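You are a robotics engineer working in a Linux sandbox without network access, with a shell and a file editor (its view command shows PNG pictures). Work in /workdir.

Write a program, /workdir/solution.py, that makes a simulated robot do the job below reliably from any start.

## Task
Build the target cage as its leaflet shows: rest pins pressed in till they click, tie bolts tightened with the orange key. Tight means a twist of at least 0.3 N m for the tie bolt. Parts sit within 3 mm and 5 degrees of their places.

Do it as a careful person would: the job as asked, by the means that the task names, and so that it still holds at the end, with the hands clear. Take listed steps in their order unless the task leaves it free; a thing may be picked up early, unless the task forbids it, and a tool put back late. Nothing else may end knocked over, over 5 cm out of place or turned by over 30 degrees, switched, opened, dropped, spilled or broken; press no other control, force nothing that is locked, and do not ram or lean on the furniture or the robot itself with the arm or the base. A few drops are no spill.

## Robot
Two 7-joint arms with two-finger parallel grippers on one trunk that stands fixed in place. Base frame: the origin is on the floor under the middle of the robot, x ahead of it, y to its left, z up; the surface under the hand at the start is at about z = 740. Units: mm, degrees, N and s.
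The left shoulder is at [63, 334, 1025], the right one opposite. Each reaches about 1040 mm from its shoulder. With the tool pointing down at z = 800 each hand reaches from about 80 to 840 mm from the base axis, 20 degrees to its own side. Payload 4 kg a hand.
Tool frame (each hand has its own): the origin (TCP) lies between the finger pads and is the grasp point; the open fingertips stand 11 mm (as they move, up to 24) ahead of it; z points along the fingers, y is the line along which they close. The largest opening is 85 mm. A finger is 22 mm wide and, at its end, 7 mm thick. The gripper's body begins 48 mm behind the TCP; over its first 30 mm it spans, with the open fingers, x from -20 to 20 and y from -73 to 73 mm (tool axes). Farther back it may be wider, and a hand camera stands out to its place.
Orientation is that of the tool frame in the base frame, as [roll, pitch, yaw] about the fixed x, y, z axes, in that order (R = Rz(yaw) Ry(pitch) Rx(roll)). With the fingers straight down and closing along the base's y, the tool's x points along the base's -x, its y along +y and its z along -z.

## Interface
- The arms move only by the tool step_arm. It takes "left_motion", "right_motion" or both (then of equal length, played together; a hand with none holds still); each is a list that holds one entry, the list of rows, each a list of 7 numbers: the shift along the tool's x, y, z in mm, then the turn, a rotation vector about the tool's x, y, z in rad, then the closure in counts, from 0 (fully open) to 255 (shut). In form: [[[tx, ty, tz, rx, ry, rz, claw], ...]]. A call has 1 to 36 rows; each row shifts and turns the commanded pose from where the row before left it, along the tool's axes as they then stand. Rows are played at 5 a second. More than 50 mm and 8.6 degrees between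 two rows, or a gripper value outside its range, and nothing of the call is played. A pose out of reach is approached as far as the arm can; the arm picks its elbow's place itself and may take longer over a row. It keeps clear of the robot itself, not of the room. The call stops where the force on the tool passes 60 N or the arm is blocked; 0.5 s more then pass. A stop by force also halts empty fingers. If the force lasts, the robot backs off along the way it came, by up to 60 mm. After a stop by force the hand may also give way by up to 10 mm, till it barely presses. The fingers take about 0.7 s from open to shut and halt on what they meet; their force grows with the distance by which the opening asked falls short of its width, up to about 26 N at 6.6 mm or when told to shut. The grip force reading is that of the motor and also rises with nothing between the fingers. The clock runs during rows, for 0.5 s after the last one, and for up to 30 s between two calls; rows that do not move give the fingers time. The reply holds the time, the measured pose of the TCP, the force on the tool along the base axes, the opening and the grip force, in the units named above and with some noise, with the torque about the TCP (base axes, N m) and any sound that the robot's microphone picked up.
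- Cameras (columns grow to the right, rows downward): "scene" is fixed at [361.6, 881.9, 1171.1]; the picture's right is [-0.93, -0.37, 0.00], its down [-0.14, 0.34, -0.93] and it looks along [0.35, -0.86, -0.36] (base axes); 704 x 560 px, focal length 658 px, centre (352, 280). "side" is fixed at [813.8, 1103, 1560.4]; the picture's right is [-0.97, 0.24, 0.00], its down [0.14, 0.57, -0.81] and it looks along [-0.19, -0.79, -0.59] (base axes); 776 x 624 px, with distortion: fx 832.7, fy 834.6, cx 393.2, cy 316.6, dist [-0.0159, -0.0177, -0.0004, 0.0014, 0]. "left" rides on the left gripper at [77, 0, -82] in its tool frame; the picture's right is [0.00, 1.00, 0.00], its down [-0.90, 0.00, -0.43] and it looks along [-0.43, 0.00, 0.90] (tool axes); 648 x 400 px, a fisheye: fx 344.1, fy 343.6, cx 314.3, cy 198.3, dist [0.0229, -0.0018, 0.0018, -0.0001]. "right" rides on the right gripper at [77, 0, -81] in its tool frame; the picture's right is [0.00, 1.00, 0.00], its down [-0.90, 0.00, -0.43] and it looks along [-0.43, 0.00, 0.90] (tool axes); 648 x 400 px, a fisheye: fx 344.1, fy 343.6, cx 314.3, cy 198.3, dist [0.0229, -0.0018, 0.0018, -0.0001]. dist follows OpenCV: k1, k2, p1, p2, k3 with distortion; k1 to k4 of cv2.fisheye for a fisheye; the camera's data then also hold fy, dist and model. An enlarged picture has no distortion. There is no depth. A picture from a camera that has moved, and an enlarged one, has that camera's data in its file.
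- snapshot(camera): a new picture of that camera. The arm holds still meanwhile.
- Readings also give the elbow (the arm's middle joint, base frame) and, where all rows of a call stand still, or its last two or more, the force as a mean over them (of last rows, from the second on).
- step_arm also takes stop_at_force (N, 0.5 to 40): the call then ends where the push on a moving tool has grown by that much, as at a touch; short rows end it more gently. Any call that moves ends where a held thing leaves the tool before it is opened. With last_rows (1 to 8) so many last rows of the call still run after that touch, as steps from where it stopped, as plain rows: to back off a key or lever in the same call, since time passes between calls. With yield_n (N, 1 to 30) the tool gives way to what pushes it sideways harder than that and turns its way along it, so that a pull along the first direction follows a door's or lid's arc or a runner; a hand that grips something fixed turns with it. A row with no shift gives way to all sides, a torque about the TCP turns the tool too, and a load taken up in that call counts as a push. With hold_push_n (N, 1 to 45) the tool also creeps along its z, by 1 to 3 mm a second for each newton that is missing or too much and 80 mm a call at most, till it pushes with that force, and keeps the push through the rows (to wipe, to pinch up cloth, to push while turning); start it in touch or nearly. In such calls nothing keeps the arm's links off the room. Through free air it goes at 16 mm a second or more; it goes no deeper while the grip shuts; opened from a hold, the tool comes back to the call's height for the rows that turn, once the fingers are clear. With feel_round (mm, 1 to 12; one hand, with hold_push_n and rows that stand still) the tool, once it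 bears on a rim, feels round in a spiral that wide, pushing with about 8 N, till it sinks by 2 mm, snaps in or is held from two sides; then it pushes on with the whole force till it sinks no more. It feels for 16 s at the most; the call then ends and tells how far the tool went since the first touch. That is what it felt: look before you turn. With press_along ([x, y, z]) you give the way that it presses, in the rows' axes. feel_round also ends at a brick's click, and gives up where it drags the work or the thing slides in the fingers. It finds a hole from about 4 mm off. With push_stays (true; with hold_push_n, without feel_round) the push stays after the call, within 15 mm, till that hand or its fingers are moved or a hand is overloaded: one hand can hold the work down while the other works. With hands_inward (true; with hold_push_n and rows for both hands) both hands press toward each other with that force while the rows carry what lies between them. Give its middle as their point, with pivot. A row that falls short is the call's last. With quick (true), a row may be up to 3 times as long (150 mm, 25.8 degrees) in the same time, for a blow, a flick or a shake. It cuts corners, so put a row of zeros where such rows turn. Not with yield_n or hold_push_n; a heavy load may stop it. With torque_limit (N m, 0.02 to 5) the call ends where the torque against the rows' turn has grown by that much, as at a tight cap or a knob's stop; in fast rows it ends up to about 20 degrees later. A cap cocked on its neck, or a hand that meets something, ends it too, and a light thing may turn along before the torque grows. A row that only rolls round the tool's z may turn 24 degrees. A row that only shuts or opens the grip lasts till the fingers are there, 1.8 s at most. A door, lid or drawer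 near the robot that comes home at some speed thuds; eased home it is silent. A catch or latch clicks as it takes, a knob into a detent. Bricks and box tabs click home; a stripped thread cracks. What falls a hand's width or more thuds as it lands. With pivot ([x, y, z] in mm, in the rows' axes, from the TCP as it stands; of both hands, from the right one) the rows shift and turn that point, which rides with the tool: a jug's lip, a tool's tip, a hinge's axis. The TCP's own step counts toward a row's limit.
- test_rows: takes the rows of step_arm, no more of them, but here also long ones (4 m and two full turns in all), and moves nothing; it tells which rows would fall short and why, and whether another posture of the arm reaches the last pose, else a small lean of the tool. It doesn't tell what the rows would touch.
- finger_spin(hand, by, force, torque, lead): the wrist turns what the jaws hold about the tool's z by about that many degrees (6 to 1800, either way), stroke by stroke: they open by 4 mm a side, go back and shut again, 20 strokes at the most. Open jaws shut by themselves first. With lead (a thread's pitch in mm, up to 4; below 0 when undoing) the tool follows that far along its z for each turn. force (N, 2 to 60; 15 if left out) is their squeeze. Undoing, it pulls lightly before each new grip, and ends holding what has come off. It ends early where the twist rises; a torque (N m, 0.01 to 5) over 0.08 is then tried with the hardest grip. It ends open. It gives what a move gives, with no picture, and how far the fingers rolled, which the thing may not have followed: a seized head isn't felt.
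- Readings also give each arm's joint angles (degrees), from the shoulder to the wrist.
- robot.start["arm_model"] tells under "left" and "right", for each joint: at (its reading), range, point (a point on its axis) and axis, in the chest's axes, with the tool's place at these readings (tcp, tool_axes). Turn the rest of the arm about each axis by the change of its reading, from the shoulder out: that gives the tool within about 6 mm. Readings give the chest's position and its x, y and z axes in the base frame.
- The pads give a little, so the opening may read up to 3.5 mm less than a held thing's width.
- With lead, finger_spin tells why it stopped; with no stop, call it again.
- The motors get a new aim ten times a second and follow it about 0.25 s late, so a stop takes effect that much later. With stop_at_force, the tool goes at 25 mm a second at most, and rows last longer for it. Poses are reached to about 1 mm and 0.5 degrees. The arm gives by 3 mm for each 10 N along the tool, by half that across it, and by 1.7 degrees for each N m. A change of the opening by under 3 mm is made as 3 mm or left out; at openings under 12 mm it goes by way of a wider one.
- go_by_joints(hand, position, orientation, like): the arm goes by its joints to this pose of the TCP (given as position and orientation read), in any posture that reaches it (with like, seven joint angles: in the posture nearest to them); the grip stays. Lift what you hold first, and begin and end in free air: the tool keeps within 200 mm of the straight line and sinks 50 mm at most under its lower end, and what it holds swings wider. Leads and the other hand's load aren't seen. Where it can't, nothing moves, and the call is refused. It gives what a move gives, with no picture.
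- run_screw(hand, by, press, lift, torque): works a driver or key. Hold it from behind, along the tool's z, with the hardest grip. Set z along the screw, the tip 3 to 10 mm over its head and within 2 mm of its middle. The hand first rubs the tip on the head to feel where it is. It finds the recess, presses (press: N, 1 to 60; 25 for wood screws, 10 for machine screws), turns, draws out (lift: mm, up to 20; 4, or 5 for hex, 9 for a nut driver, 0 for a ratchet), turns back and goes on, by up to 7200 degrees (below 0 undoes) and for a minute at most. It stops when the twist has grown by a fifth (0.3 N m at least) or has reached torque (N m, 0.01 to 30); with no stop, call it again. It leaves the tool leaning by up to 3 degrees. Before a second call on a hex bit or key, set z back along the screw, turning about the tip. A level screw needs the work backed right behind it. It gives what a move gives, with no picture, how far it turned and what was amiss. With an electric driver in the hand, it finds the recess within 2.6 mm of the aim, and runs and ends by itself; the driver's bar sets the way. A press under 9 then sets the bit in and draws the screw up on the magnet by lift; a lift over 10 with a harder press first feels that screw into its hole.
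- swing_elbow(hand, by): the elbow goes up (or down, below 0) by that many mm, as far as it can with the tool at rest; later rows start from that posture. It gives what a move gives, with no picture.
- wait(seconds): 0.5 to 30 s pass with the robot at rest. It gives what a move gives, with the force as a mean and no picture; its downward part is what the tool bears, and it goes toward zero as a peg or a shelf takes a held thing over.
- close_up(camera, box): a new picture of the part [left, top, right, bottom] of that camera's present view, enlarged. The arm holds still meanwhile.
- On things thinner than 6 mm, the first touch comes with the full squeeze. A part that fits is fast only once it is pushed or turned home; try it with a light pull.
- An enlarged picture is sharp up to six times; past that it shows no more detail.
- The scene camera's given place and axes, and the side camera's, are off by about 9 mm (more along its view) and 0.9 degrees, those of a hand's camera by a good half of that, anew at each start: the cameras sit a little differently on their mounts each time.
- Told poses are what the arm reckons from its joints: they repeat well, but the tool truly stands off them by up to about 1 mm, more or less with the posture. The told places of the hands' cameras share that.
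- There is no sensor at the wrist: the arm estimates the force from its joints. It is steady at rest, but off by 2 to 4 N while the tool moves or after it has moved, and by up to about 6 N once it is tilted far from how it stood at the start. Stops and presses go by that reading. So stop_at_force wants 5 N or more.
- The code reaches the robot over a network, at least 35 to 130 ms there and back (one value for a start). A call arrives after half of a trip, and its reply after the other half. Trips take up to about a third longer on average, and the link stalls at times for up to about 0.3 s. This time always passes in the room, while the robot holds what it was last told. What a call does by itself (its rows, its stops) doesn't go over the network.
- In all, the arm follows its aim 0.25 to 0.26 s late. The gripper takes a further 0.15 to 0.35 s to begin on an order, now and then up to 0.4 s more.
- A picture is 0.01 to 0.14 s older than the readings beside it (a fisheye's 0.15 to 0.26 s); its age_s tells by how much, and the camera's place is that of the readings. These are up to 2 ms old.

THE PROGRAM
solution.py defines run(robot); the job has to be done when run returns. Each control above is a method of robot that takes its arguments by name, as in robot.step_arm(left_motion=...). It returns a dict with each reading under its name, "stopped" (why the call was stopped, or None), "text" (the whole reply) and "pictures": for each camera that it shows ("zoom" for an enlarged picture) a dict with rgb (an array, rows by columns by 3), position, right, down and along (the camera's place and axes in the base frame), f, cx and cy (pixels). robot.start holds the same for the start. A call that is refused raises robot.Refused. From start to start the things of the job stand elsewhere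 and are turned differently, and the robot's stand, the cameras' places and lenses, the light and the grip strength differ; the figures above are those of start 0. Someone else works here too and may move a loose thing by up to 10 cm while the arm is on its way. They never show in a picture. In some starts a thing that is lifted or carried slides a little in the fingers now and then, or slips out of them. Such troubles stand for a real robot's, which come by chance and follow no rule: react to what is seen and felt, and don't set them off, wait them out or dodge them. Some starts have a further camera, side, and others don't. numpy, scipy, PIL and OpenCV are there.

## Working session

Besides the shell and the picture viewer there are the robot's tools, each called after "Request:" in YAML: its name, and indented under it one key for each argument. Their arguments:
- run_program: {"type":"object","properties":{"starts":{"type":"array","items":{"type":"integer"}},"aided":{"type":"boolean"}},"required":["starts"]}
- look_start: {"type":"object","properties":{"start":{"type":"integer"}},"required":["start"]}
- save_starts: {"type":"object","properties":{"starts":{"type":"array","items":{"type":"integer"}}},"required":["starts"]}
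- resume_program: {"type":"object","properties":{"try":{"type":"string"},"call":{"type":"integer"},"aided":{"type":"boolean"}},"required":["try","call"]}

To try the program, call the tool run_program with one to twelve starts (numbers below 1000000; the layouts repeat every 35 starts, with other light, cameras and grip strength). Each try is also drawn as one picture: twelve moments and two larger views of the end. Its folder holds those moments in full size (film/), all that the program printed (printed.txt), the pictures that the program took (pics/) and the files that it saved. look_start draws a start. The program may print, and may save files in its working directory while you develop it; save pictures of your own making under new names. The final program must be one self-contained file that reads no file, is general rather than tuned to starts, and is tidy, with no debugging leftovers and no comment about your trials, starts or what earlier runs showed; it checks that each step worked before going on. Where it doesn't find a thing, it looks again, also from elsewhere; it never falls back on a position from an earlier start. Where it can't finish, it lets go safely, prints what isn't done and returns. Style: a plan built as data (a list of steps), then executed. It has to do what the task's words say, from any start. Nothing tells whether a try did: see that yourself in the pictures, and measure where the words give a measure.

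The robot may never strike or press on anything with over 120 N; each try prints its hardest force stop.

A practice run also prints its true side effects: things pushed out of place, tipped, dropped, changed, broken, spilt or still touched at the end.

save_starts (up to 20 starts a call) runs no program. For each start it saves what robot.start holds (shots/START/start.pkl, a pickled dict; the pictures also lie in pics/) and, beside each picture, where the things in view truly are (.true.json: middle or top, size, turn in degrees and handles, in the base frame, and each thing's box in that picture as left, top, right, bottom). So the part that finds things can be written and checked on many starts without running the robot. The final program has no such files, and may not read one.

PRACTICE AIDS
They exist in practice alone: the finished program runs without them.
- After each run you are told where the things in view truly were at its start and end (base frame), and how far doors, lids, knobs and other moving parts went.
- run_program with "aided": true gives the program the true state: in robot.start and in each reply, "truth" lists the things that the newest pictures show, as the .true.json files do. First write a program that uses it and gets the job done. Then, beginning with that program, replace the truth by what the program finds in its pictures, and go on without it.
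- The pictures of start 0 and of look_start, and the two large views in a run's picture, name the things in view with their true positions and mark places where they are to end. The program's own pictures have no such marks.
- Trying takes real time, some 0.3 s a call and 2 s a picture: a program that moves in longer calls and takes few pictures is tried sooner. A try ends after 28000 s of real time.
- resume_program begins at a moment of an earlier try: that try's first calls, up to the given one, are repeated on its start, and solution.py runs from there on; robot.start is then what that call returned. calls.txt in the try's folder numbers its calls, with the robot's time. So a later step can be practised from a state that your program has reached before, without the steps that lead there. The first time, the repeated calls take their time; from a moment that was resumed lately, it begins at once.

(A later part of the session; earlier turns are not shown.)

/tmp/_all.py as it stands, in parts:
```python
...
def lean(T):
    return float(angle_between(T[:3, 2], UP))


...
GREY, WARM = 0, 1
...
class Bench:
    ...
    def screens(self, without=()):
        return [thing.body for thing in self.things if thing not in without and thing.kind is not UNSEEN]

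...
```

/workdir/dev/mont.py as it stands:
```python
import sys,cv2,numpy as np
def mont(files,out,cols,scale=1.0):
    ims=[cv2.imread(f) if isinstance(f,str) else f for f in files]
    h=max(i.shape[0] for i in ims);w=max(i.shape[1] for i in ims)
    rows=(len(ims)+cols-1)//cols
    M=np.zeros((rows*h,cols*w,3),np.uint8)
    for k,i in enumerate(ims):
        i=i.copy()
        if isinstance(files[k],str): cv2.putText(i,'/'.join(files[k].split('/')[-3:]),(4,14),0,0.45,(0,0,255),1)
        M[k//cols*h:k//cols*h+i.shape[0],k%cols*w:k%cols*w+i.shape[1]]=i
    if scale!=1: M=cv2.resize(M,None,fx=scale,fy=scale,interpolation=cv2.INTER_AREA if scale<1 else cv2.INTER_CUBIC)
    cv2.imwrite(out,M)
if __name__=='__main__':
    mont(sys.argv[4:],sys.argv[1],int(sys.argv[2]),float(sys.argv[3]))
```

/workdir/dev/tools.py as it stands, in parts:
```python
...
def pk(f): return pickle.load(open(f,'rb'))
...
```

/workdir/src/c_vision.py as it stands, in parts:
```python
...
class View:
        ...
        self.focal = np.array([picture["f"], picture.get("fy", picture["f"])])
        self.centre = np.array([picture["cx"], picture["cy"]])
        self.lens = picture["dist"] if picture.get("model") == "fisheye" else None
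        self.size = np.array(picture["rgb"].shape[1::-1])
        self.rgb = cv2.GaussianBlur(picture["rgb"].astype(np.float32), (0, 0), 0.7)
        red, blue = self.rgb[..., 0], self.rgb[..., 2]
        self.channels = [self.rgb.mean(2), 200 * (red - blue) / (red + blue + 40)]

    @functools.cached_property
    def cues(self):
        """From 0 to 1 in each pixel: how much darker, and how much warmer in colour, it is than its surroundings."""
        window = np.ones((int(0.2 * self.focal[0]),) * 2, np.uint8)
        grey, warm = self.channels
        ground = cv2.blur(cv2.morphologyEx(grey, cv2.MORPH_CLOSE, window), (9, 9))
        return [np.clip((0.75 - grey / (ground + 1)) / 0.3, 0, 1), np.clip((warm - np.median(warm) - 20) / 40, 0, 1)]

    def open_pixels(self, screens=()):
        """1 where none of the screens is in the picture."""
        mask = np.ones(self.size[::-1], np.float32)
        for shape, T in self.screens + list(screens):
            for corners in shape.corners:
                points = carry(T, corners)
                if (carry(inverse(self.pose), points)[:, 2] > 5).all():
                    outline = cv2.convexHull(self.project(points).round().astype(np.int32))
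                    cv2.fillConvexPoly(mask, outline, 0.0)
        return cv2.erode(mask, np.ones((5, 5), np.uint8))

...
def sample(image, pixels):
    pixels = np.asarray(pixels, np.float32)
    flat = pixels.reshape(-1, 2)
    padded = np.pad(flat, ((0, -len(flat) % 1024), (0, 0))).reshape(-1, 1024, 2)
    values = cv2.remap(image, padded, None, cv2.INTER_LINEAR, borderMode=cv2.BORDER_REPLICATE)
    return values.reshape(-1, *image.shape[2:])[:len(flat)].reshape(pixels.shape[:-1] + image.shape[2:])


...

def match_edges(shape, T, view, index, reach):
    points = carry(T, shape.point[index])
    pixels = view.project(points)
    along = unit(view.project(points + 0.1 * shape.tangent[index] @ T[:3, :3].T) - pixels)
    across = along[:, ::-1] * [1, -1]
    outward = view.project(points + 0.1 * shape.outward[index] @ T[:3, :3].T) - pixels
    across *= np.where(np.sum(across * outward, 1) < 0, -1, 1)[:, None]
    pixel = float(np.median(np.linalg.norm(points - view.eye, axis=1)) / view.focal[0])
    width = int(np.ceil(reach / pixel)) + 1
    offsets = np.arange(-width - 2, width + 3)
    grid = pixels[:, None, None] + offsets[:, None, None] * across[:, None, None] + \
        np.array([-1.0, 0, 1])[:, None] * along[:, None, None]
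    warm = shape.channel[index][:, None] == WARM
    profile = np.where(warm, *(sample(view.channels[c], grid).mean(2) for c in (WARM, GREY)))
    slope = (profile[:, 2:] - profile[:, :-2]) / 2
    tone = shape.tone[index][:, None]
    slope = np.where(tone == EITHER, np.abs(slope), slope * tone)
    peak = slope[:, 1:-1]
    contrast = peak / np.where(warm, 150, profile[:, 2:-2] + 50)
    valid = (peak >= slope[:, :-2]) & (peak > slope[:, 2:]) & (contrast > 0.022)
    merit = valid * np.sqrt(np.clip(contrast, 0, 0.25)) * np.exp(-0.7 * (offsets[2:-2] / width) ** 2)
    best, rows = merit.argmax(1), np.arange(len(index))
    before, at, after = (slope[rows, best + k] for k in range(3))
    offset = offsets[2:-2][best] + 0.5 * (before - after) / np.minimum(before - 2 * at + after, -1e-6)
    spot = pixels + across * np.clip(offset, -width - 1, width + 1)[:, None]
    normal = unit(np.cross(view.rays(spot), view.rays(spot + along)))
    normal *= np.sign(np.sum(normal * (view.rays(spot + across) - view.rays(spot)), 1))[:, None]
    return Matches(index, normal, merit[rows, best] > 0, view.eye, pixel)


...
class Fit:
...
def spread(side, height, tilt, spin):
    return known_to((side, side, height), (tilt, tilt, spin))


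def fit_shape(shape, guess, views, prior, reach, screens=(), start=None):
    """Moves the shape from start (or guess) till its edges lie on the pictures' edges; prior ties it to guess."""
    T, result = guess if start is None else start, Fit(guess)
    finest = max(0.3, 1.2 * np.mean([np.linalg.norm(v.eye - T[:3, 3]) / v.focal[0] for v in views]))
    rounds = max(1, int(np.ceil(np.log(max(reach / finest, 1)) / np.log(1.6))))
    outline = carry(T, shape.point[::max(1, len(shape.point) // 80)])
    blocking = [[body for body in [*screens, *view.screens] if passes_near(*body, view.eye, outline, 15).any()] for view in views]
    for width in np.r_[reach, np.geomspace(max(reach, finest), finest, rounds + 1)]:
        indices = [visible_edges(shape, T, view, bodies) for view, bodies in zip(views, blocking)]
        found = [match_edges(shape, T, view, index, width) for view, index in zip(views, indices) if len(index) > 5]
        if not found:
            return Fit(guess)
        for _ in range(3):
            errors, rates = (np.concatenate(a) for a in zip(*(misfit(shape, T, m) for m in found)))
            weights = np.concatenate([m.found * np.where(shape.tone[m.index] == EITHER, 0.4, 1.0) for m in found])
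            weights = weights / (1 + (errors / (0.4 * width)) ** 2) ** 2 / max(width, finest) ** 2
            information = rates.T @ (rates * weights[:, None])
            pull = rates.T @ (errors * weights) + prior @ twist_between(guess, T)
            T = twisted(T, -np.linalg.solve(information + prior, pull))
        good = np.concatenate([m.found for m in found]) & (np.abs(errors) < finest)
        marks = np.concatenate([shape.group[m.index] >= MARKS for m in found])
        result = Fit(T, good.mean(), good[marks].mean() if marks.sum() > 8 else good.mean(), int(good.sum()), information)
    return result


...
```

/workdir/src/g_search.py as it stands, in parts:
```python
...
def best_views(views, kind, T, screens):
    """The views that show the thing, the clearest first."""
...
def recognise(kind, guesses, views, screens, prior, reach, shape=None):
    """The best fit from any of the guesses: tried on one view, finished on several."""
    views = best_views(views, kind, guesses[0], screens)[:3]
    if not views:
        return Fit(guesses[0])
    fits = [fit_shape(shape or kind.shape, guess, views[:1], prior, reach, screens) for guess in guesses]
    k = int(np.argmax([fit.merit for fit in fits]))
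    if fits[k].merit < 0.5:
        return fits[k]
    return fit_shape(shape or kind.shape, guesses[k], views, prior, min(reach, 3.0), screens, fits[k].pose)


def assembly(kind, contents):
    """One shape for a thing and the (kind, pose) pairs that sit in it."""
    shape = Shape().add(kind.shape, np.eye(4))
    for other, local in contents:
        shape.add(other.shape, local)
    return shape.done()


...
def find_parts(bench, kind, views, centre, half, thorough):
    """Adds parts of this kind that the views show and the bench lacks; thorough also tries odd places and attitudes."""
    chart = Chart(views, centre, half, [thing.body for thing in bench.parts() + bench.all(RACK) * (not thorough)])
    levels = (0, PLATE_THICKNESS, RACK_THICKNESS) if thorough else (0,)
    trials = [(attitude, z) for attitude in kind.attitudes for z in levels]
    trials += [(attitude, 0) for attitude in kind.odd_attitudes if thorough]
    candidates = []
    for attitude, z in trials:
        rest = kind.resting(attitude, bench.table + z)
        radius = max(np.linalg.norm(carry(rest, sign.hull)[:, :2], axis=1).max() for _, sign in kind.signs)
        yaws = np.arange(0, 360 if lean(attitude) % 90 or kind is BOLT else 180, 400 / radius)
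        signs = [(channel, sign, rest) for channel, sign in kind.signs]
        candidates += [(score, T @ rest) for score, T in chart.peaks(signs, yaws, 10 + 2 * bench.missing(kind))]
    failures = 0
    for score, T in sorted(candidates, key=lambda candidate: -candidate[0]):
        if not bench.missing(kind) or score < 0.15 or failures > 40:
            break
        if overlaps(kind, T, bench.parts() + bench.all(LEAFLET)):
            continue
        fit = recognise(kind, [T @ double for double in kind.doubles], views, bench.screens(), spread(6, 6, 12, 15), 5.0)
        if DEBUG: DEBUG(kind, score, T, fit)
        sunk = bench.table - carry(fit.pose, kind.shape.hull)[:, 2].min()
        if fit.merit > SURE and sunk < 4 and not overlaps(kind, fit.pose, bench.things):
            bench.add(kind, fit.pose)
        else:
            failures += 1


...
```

View /workdir/v/a.png

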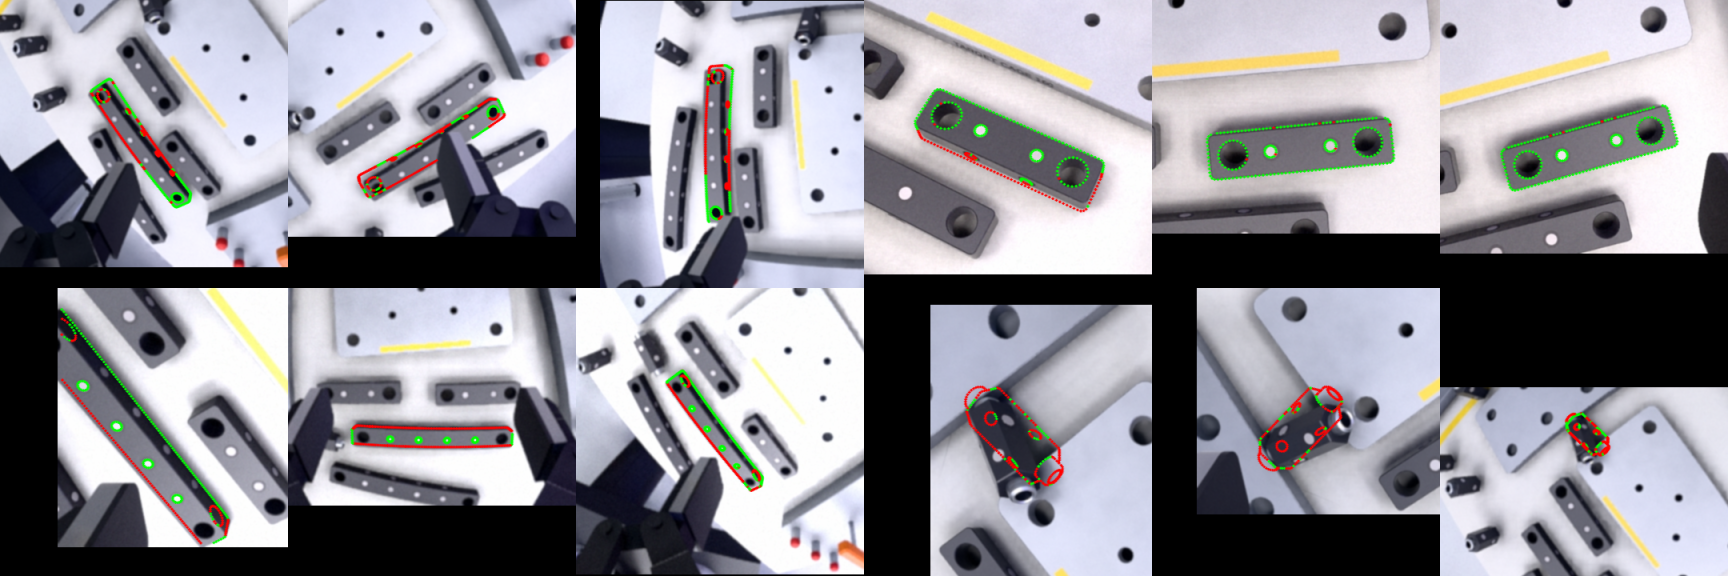

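```bash
cd /workdir && python - <<'E'
s=open('src/c_vision.py').read()
s=s.replace("def match_edges(shape, T, view, index, reach):","def match_edges(shape, T, view, index, reach, rough=False):")
s=s.replace('''    profile = np.where(warm, *(sample(view.channels[c], grid).mean(2) for c in (WARM, GREY)))
''','''    images = view.silhouettes if rough else view.channels
    profile = np.where(warm, *(sample(images[c], grid).mean(2) for c in (WARM, GREY)))
''')
s=s.replace('''    def open_pixels(self''','''    @functools.cached_property
    def silhouettes(self):
        return [150 - 50 * self.cues[GREY], 50 * self.cues[WARM]]

    def open_pixels(self''')
s=s.replace("np.clip((0.75 - grey / (ground + 1)) / 0.3, 0, 1)","np.clip((0.75 - grey / (ground + 1)) / 0.25, 0, 1)")
s=s.replace('''def fit_shape(shape, guess, views, prior, reach, screens=(), start=None):
    """Moves the shape from start (or guess) till its edges lie on the pictures' edges; prior ties it to guess."""
    T, result = guess if start is None else start, Fit(guess)
    finest = max(0.3, 1.2 *''','''def fit_shape(shape, guess, views, prior, reach, screens=(), start=None, rough=False):
    """Moves the shape from start (or guess) till its edges lie on the pictures' edges; prior ties it to guess.

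    A rough fit heeds only the outline of what is dark or warm, and so finds its way from farther off.
    """
    T, result = guess if start is None else start, Fit(guess)
    finest = max(3.0 if rough else 0.3, 1.2 *''')
s=s.replace('''        found = [match_edges(shape, T, view, index, width) for''','''        if rough:
            indices = [index[shape.outline_only[index] * shape.tone[index] != 0] for index in indices]
        found = [match_edges(shape, T, view, index, width, rough) for''')
s=s.replace("for width in np.r_[reach, np.geomspace(","for width in np.r_[[reach] * (1 + rough), np.geomspace(")
open('src/c_vision.py','w').write(s)
s=open('src/g_search.py').read()
s=s.replace('''        fit = recognise(kind, [T @ double for double in kind.doubles], views, bench.screens(), spread(6, 6, 12, 15), 5.0)
''','''        fit = make_out(kind, T, views, bench.screens())
''')
s=s.replace('''def assembly(kind''','''def make_out(kind, guess, views, screens):
    """The fit of a part that is about a finger's width from the guess, and may be turned or lean."""
    clear = best_views(views, kind, guess, screens)[:4]
    if not clear:
        return Fit(guess)
    rough = fit_shape(kind.shape, guess, clear, spread(8, 5, 10, 20), 10.0, screens, rough=True)
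    if rough.support < 0.5:
        return Fit(guess)
    return recognise(kind, [rough.pose @ double for double in kind.doubles], clear, screens, spread(3, 3, 5, 10), 3.0)


def assembly(kind''')
s=s.replace("fit_shape(shape or kind.shape, guess, views[:1], prior","fit_shape(shape or kind.shape, guess, views[:2], prior").replace("tried on one view, finished on several","tried on two views, finished on three")
open('src/g_search.py','w').write(s)
E
cd dev; python t7.py 2 13 26 34;  python t5.py q 0 5 10 12 17 24 28 33 | grep -o "^[0-9]* \|[0-9.]*s [0-9.]*s [0-9.]*s missing.*"
```

```text
2
  [-2.3 -1.4  4.1]  [-2.   0.3 -0.4]  [-1.9  1.1  0.1]  [-1.2  0.1  1.1]
  MISS post [630.0, 96.0, 760.0] 65 [(0.57, 90, 0.22, 0.16, 63)] nviews 10
  [-0.5 -0.4  0.6]
  MISS post [553.0, 247.0, 770.0] 0 [(0.49, 90, 0.3, 0.25, 93), (0.46, 90, 0.0, 0.0, 0), (0.38, 70, 0.0, 0.0, 0), (0.37, 70, 0.0, 0.0, 0), (0.36, 70, 0.41, 0.56, 130)] nviews 3
  [ 0.6  1.3 -0.7]  [ 0.1 -0.5  1.4]  [-0.5 -0.6  1.3]  [0.1 0.3 1.2]  [-0.5 -1.1  1.5]
13
  [ 1.2  2.5 -0.1]  [0.9 5.  1.1]  [2.6 2.3 1.1]  [0.6 4.2 1. ]
  MISS post [703.0, 351.0, 770.0] 0 [(0.46, 90, 0.48, 0.47, 185), (0.43, 70, 0.53, 0.34, 204)] nviews 3
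  [1.6 4.8 1.4]  [ 3.5  3.5 -1.2]
  MISS post [628.0, 345.0, 770.0] 0 [(0.49, 90, 0.0, 0.0, 0), (0.46, 90, 0.0, 0.0, 0), (0.4, 70, 0.0, 0.0, 0), (0.37, 70, 0.43, 0.48, 83)] nviews 3
  [-0.2  4.4  1.1]  [-0.6  3.1  0.7]  [ 0.1  4.3 -1.3]  [0.4 3.1 1.8]
26
  [-3.2 -1.6  1.2]  [ 3.6 -0.8  3.8]  [-1.5  0.7 -1.6]  [-2.3  0.4 -0.3]  [-3.9 -0.9  0.7]
  MISS post [687.0, 205.0, 770.0] 0 [(0.51, 90, 0.35, 0.34, 148)] nviews 5

  MISS post [655.0, 205.0, 751.0] 90 [(0.4, 90, 0.0, 0.0, 0)] nviews 7
  [-3.4 -0.3  0.7]  [-1.9 -1.2  0.6]  [-1.9 -1.5  0.1]  [-1.7 -0.5  1. ]  [-2.6 -1.2  1.2]
34

  MISS post [717.0, -218.0, 770.0] 0 [(0.44, 90, 0.43, 0.26, 167), (0.39, 70, 0.52, 0.35, 182)] nviews 2
  [-0. -1.  2.]  [-0.3  0.5  1. ]  [-0.2 -0.4  1.9]  [ 0.1  1.  -0.5]  [-0.6  3.2 -1.3]
  MISS post [754.0, -398.0, 770.0] 0 [(0.54, 90, 0.47, 0.38, 179), (0.42, 90, 0.36, 0.31, 146), (0.38, 0, 0.63, 0.57, 331), (0.36, 0, 0.62, 0.56, 318), (0.36, 70, 0.51, 0.32, 192)] nviews 4

  MISS post [889.0, -413.0, 770.0] 0 [] nviews 1
  [-1.2  2.3 -1.1]  [-0.7  1.1 -0.4]  [0.3 1.8 0.2]  [-0.5  0.8 -0.4]
0 
0.7s 0.8s 6.0s missing {'rest pin': 3, 'post': 1}
 
5 
0.8s 0.8s 4.6s missing {'rest pin': 3, 'post': 3}
 
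10 
0.7s 0.6s 4.9s missing {'post': 1}
 
12 
0.7s 1.3s 3.4s missing {'short bar': 1, 'post': 3}
 
17 
1.0s 0.8s 4.8s missing {'rest pin': 2, 'post': 4}
 
24 
0.8s 0.8s 4.7s missing {'rest pin': 2, 'post': 1}
 
28 
1.5s 0.9s 4.5s missing {'long bar': 1, 'post': 1}
 
33 
1.4s 0.9s 4.3s missing {'long bar': 1, 'post': 2}
 
```

```bash
cd /workdir/dev && cat e2.py e3.py e5.py e6.py | cut -c1-260; python - <<'E'
from tools import *
import glob
for f in sorted(glob.glob('../runs/01[0-3]*/*.pkl'))[:1]:
    d=pk(f); print(f,type(d), d.keys() if hasattr(d,'keys') else len(d)); print({k:v for k,v in d['read'].items() if k not in('pictures','text')})
E
grep -h -i "left the tool\|snap" ../runs/0*/printed.txt | cut -c1-250 | head -8
```

```text
def run(robot):
    a=A(robot); P=upright((567.2,-37.5,753.3),-89.3); h='left'
    a.go('right',(330,-480,1080),-30,quiet=True)
    def G(p,hd,tilt,back): return tool_pose(p,hd,tilt)@pose((0,0,-back))
    def post(i,p,yaw,hole,z):
        tilt=15; a.fetch(h,G((*p,778),wrap(yaw+10,60)-10,tilt,12),130,z+130,f'p{i}')
        a.put(h,G(carry(P,(*hole,z-754+31)),0.7,tilt,12),130,f'p{i}')
    post(0,(391,104),-167,(80,36),754); post(1,(637,97),-26,(80,-36),754); post(2,(548,241),-174,(-80,36),754); post(3,(451,250),-85,(-80,-36),754)
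    for i,(p,yaw,y,tilt) in enumerate((((429,-30),-86,36,25),((359,-24),-99,-36,0))):
        dz=2+11*np.sin(np.radians(tilt))
        a.fetch(h,G((*p,739.3+dz),yaw,tilt,24),130,890,f'l{i}'); a.put(h,G(carry(P,(0,y,45+dz)),-89.3,tilt,24),130,f'l{i}')
    post(4,(406,222),4,(80,36),815); post(5,(688,236),-65,(80,-36),815)
    a.fetch(h,G((481,39,739.3+5),-91,15,24),130,950,'s0'); a.put(h,G(carry(P,(80,0,106+5)),0.7,15,24),130,'s0')
    a.go(h,(330,480,1080),30,quiet=True); h='right'; P=upright((566.5,-37.0,753.3),-89.1)
    for i,(p,y,tilt) in enumerate((((532.7,-194.9),-36,0),((593,-192),36,20))):
        g=lambda q:G(np.array(q)+[0,0,-7+9*np.tan(np.radians(tilt))],4,tilt,24)
        a.fetch(h,g((*p,884.5)),170,1065,f'b{i}'); a.hand(h,f'b{i}D',(0,0,130),110)
        T=g(carry(P,(80,y,122+10))); a.to(h,raised(T,135)); a.hand(h,f'b{i}E',(0,0,130),110); a.put(h,T,170,f'b{i}',hover=132,tol=15)
    T=G((454.9,-232.1,830),-86.15+180,0,10)
    a.fetch(h,T,140,1010,'k'); a.hand(h,'kD',(0,0,70),110)
    a.go(h,(450,-100,1010),90,quiet=True); a.go('left',(450,110,1010),-90,75,quiet=True); a.zoomat('left',np.array([450,-100,960.]),140,'keyside'); a.go('left',(330,480,1080),30,quiet=True)
    q=carry(P,(80,-36,0)); a.go(h,(q[0],q[1],1010),60,quiet=True); a.hand(h,'kE',(0,0,100),110)
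def run(robot):
    a=A(robot); P=upright((567.2,-37.5,753.3),-89.3); h='left'
    a.claw['left']=130
    def G(p,hd,tilt,back): return tool_pose(p,hd,tilt)@pose((0,0,-back))
    def post(i,p,yaw,hole,z):
        tilt=15; a.fetch(h,G((*p,778),wrap(yaw+10,60)-10,tilt,12),130,z+130,f'p{i}')
        a.put(h,G(carry(P,(*hole,z-754+31)),0.7,tilt,12),130,f'p{i}')
    post(3,(392,176),146,(-80,-36),754)
    for i,(p,yaw,y,tilt) in enumerate((((429,-30),-86,36,25),((359,-24),-99,-36,0))):
        dz=2+11*np.sin(np.radians(tilt))
        a.fetch(h,G((*p,739.3+dz),yaw,tilt,24),130,890,f'l{i}'); a.put(h,G(carry(P,(0,y,45+dz)),-89.3,tilt,24),130,f'l{i}')
    post(4,(406,222),4,(80,36),815); post(5,(688,236),-65,(80,-36),815)
    a.fetch(h,G((476,-97.5,739.3+5),-90,15,24),130,950,'s0'); a.put(h,G(carry(P,(80,0,106+5)),0.7,15,24),130,'s0')
    a.go(h,(330,480,1080),30,quiet=True); h='right'; P=upright((566.5,-37.0,753.3),-89.1)
    for i,(p,y,tilt) in enumerate((((532.7,-194.9),-36,0),((593,-192),36,20))):
        g=lambda q:G(np.array(q)+[0,0,-7+9*np.tan(np.radians(tilt))],4,tilt,24)
        a.fetch(h,g((*p,884.5)),170,1065,f'b{i}'); a.hand(h,f'b{i}D',(0,0,130),110)
        T=g(carry(P,(80,y,122+10))); a.to(h,raised(T,135)); a.hand(h,f'b{i}E',(0,0,130),110); a.put(h,T,170,f'b{i}',hover=132,tol=15)
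    T=G((454.9,-232.1,830),-86.15+180,0,10)
    a.fetch(h,T,140,1010,'k'); a.hand(h,'kD',(0,0,70),110)
    a.go(h,(450,-100,1010),90,quiet=True); a.go('left',(450,110,1010),-90,75,quiet=True); a.zoomat('left',np.array([450,-100,960.]),140,'keyside'); a.go('left',(330,480,1080),30,quiet=True)
    q=carry(P,(80,-36,0)); a.go(h,(q[0],q[1],1010),60,quiet=True); a.hand(h,'kE',(0,0,100),110)
def run(robot):
    a=A(robot); h='right'; a.claw[h]=255
    C=np.array([531.1,-118.2,0]); TOP=889.3+90.7
    def at(hd,z,d=(0,0,0)): return tool_pose(C+UP*z+d,hd)
    def stroke(hd0,hd1,z,d=(0,0,0),tag='',step=8,**kw):
        n=int(np.ceil(abs(hd1-hd0)/step)); rows=[];Tk=a.aim[h]
        for k in range(1,n+1):
            Tn=at(hd0+(hd1-hd0)*k/n,z,d); D=inverse(Tk)@Tn; rows.append([*D[:3,3],*Rotation.from_matrix(D[:3,:3]).as_rotvec(),255]); Tk=Tn
        rows+=[[0,0,0,0,0,0,255]]*3
        t0=a.last['t']; a.last=L=robot.step_arm(right_motion=[rows],**kw)
        print(tag,L['right_position'],'hd',L['right_orientation'],'F',L.get('right_mean force'),'M',L['right_torque'],'w',L['right_grip_width'],L['right_finger_force'],'q7',L['right_joint angles'][6],L['stopped'],L.get('heard'),round(L['t']-t0,1))
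        a.aim[h]=a.tool(h) if L['stopped'] else Tk
        return L
    a.line(h,at(60,TOP+6),hold=2,tag='hover'); stroke(60,140,TOP+6,tag='wind')
    for d in ((0,0,0),(0.7,0,0),(0,1.2,0),(-1.7,0,0)):
        a.line(h,at(140,TOP+4,d),hold=2,tag='over'); a.line(h,at(140,TOP-3,d),step=3,hold=2,tag=f'press {d}')
        for k in range(3): stroke(140-25*k,115-25*k,TOP-3,d,tag=' turn')
        a.line(h,at(65,TOP-7,d),step=3,hold=2,tag=' deeper')
        a.line(h,at(65,TOP+6,d),hold=1,tag=' out'); stroke(65,140,TOP+6,step=24,quick=True,tag=' back')
    for k in range(5):
        z=TOP-4-0.7*k
        a.line(h,at(140,z),step=4,hold=2,tag='press'); stroke(140,70,z,tag='in'); a.line(h,at(70,z-2.5),step=3,hold=2,tag=' deeper')
        L=stroke(70,-100,z-3,tag='run',torque_limit=0.15)
        if L['stopped']: break
        a.line(h,at(-100,TOP+6),hold=1,tag=' out'); stroke(-100,140,TOP+6,step=24,quick=True,tag=' back')
    hd=a.last['right_orientation'][2]; stroke(hd,hd+12,z-3,tag='relax'); hd+=12
    for k in range(14): stroke(hd,hd-4,z-3,tag='tight'); hd-=4
    a.hand(h,'t1',(0,0,60),140)
    for k in range(5): stroke(hd,hd+6,z-3,tag='relax'); hd+=6
    a.line(h,at(hd,TOP+6),hold=1,tag=' out'); a.hand(h,'t2',(0,0,60),140)
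def run(robot):
    a=A(robot); h='right'; a.claw[h]=255
    print(robot.start['text'])
    def meas(tag,n=8):
        M=[];F=[]
        for k in range(n):
            a.last=L=robot.wait(seconds=0.5); M.append(L['right_torque'][2]); F.append(L['right_mean force'])
        print(tag,L['right_position'],L['right_orientation'],'Mz %.2f sd %.2f'%(np.mean(M),np.std(M)),np.mean(F,0).round(1),'w',L['right_grip_width'],L['right_finger_force'],L.get('heard'))
    def roll(d,dz=0):
        a.last=L=robot.step_arm(right_motion=[[[0,0,dz/2,0,0,np.radians(d/2),255]]*2])
        if L['stopped'] or L.get('heard'): print(L['stopped'],L.get('heard'))
    meas('start'); a.hand(h,'u0',(0,0,60),150)
    roll(0,2.5); meas('press')
    for k in range(16):
        roll(3); meas(f'+{3*k+3}',5)
        if k%4==3: a.hand(h,f'u{k+1}',(0,0,60),150)
    for k in range(6): roll(-6); meas(f'-{6*k+6}',5)
    a.hand(h,'u20',(0,0,60),150)
    roll(0,-14); meas('out'); a.hand(h,'u21',(0,0,90),50)
    a.aim[h]=a.tool(h); a.line(h,a.aim[h]@pose((-25,0,0)),hold=2); a.zoomat(h,np.array([531,-118,886.]),40,'u22')
../runs/010_start7/s1.pkl <class 'dict'> dict_keys(['position', 'right', 'down', 'along', 'f', 'cx', 'cy', 'age_s', 'rgb', 'read'])
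{'stopped': 'shut, and nothing is held', 't': 240.8, 'left_position': [329.4, 480.0, 1089.6], 'left_orientation': [-179.9, -0.2, 29.9], 'left_force': [0.7, -0.9, 1.3], 'left_torque': [0.26, -0.12, -0.02], 'left_grip_width': 42.0, 'left_finger_force': 0.1, 'left_joint angles': [-2.6, -1.4, 26.1, 99.8, 0.7, 81.3, -1.3], 'left_elbow': [52.0, 336.0, 1446.1], 'right_position': [531.2, -117.8, 991.2], 'right_orientation': [179.9, -0.2, 60.0], 'right_force': [-0.7, 2.2, 1.0], 'right_torque': [-0.25, -0.06, 0.09], 'right_grip_width': 0.0, 'right_finger_force': 35.0, 'right_joint angles': [-1.1, 38.4, -47.8, 74.3, 28.0, 78.9, 14.6], 'right_elbow': [317.0, -343.0, 1356.9], 'chest position': [0.1, -0.1, 1025.1], 'chest axes': [[1.0, 0.0, 0.0], [0.0, 1.0, 0.0], [0.0, 0.0, 1.0]], 'turned': 0.0}
in19 [554.3, -3.6, 784.8] e [ 0.3 -0.4  3.5] F [-1.45, -5.06, 10.09] M [0.14, 0.18, 0.07] w 14.8 43.8  {'heard': 'snap'} dt 1.1
lift [386.8, -280.3, 810.9] e [-0.3  0.3  0.3] F [-0.7, -0.6, -0.4] M [-0.05, -0.19, -0.18] w 0.0 33.8 stopped in row 1 (right hand): the held thing left the tool; the commanded pose is now the measured one {'stopped in row 1 (right hand)': 'the held
```

```bash
cd /workdir/dev && sed -n '/def fetch/,$p' lib1.py | cut -c1-240; cat e1.py | cut -c1-240 | head -40; grep -h "stop" ../runs/0{07,08,09}*/printed.txt | sed 's/.*finger//; s/.*w [0-9.]* [0-9.]* //' | cut -c1-200 | sed 's/[0-9.]\+/N/g' | sort | uniq -c | sort -rn | head; grep -h "^b0\|^b1\|^s0" ../runs/009*/printed.txt | cut -c1-170 | head -24
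```

```text
    def fetch(s,h,G,open_,z,tag):
        s.by(h,(0,0,max(0,z-s.aim[h][2,3])),step=45,tag='rise'); s.sync(h)
        s.to(h,raised(G,z-G[2,3]),claw=open_); s.line(h,G,step=35,hold=1,tag=tag+' down'); s.grip(h,255)
        s.by(h,(0,0,z-G[2,3]),step=40,hold=2,tag='lift'); s.hand(h,tag+'A')
    def put(s,h,G,open_,tag,hover=10,extra=3,tol=2.5):
        z=s.aim[h][2,3]; s.to(h,raised(G,z-G[2,3]),hold=0); s.line(h,raised(G,hover),step=40,hold=2,tag='hover'); s.hand(h,tag+'B')
        s.line(h,raised(G,-extra),step=5,stop_at_force=7,tag=tag+' guard')
        for d in ((1.5,0),(-1.5,0),(0,1.5),(0,-1.5),(1.5,1.5),(-1.5,-1.5),(-1.5,1.5),(1.5,-1.5)):
            if s.tool(h)[2,3]<G[2,3]+tol: break
            z=s.tool(h)[2,3]-G[2,3]; s.line(h,shifted(G,(*d,z+3)),hold=1,tag='retry'); s.line(h,shifted(G,(*d,-extra)),step=3,stop_at_force=7,tag=tag+' guard')
        s.grip(h,open_); s.by(h,(0,0,70),step=40,hold=2,tag='up'); s.sync(h); s.zoomat(h,G[:3,3],160,tag+'C')
def run(robot):
    a=A(robot); P=upright((566.5,-37.0,753.3),-89.1); K=upright((385.15,-236.66,802),4); h='right'
    a.go('left',(330,480,1080),30,quiet=True)
    for i,(lat,hole,off) in enumerate(((0,(-34,-12),0),(44,(34,-12),1.2),(-44,(0,16),2.5))):
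        p=carry(K,(0,lat,0)); q=carry(P,(*hole,0))
        a.go(h,p+[0,0,60],4,claw=150,quiet=True)
        a.by(h,(0,0,-61),hold=1,tag='down'); a.grip(h,255); a.hand(h,f'pinA{i}')
        a.by(h,(0,0,20),tag='lift'); a.by(h,(0,0,40),hold=2,tag='lift'); a.hand(h,f'pinB{i}')
        if i==0:
            a.go(h,(450,-100,950),0,quiet=True); a.go('left',(450,60,950),-90,75,quiet=True); a.zoomat('left',np.array([450,-100,925.]),90,'pinside'); a.go('left',(330,480,1080),30,quiet=True)
        a.go(h,q+[off,0,52],4,quiet=True); a.hand(h,f'pinC{i}')
        if i==0:
            for k in range(26):
                L=a.by(h,(0,0,-1.2),hold=2,tag=f'in{k}')
                if L['right_force'][2]>38 or L['stopped']: break
                if 'click' in L['text']: print(L['text'])
        elif i==1:
            L=a.by(h,(0,0,-24),step=2,stop_at_force=8,tag='guard'); print(L['text'])
            L=a.line(h,a.aim[h],n=4,hold_push_n=30,tag='push'); print(L['text'])
        else:
            L=a.by(h,(0,0,-24),step=2,stop_at_force=6,tag='guard')
            L=a.line(h,a.aim[h],n=2,hold_push_n=30,feel_round=4,tag='feel'); print(L['text'])
        a.hand(h,f'pinD{i}'); a.grip(h,150); a.hand(h,f'pinE{i}'); a.by(h,(0,0,70),step=40,hold=2,tag='up'); a.zoomat(h,q,160,f'pinF{i}')
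    # posts
    a.go(h,(330,-480,1080),-30,quiet=True); h='left'
    for i,(p,yaw,hole,tilt,off) in enumerate((((391,104),-167,(-80,-36),0,0),((637,97),-26,(80,36),30,0),((548,241),-174,(-80,36),15,1.5),((451,250),-85,(80,-36),30,3))):
        hd=wrap(yaw+10,60)-10; q=carry(P,(*hole,0))+[.4,-.3,0]
        G=tool_pose((*p,775),hd,tilt)@pose((0,0,-12))
        a.go(h,G[:3,3]+[0,0,70],hd,tilt,claw=120,quiet=True); a.line(h,G,hold=1,tag='down'); a.grip(h,255); a.hand(h,f'postA{i}')
        a.by(h,(0,0,90),step=40,hold=2,tag='lift'); a.hand(h,f'postB{i}')
        G=tool_pose(q+[off,0,28],-29.1+30 if i!=1 else -59.1,tilt)@pose((0,0,-12)); hd=tool_angles(G)[0]
        a.go(h,G[:3,3]+[0,0,90],hd,tilt,quiet=True); a.line(h,raised(G,12),step=40,hold=2,tag='hover'); a.hand(h,f'postC{i}')
        L=a.line(h,raised(G,-3),step=2,stop_at_force=7,tag='guard')
        if a.tool(h)[2,3]>G[2,3]+3:
            d=a.tool(h)[:3,:3].T@-UP; L=a.line(h,a.aim[h],n=2,hold_push_n=10,feel_round=4,press_along=list(d),tag='feel'); print(L['text'])
        a.hand(h,f'postD{i}'); a.grip(h,120); a.hand(h,f'postE{i}'); a.by(h,(0,0,80),step=40,hold=2,tag='up'); a.zoomat(h,q+[0,0,20],160,f'postF{i}')
     19 stopped in row N (left hand): the force on the tool changed by as much  dt N
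      4 stopped in row N (left hand): the force on the tool changed by as much as was asked; the commanded pose now lies on the row's line, as far along as the tool got {'stopped in row N (left hand)': "the f
      2 stopped in row N (right hand): the force on the tool changed by as mu  dt N
      1 stopped in row N (right hand): the held thing left the tool; the commanded pose is now the measured one {'stopped in row N (right hand)': 'the held thing left the tool; the commanded pose is now the m
      1 stopped in row N (right hand): the force on the tool changed by as much as was asked; the commanded pose now lies on the row's line, as far along as the tool got {'stopped in row N (right hand)': "the
      1 stopped in row N (right hand): the force on the tool changed by as much as was asked; the commanded pose now lies on the row's line, as far along as the tool got
      1 stopped in row N (left hand): it sank and bears again, or is held from two sides; the commanded pose is now the measured one {'the left tool went since the first touch': [-N, -N, -N], 'stopped i
      1 stopped in row N (left hand): it sank and bears again, or is held from two sides; the commanded pose is now the measured one
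      1     sNline(h,raised(G,-extra),step=N,stop_at_force=N,tag=tag+' guard')
s0 down [478.1, -92.7, 794.0] e [ 2.1 -1.4 26.5] F [-12.4, 7.8, 39.5] M [0.55, -1.97, 0.63] w 42.5 1.0   dt 2.0
s0 guard [562.5, -116.6, 884.7] e [0.5 1.  0.2] F [-0.1, -0.8, 0.7] M [0.09, -0.09, 0.12] w 0.0 35.3   dt 1.2
b0 down [532.7, -195.0, 901.1] e [ 0.  -0.1 -0.4] F [0.2, -0.6, 0.9] M [0.18, 0.0, -0.01] w 28.5 0.1   dt 1.8
b0 guard [531.6, -118.2, 905.9] e [-0.2 -0.6  6.6] F [-0.6, -0.5, 2.7] M [0.17, -0.03, 0.24] w 13.2 43.9 stopped in row 27 (right hand): the force on the tool changed by 
b1 down [584.7, -192.0, 903.3] e [-0.1  0.6 -0. ] F [1.0, 0.7, 1.6] M [-0.11, 0.08, -0.1] w 28.5 0.0   dt 1.9
b1 guard [596.2, -117.6, 907.8] e [ 0.6 -0.6  6.7] F [2.7, -1.0, 1.4] M [-0.11, 0.12, 0.04] w 11.2 43.9 stopped in row 27 (right hand): the force on the tool changed by a
```

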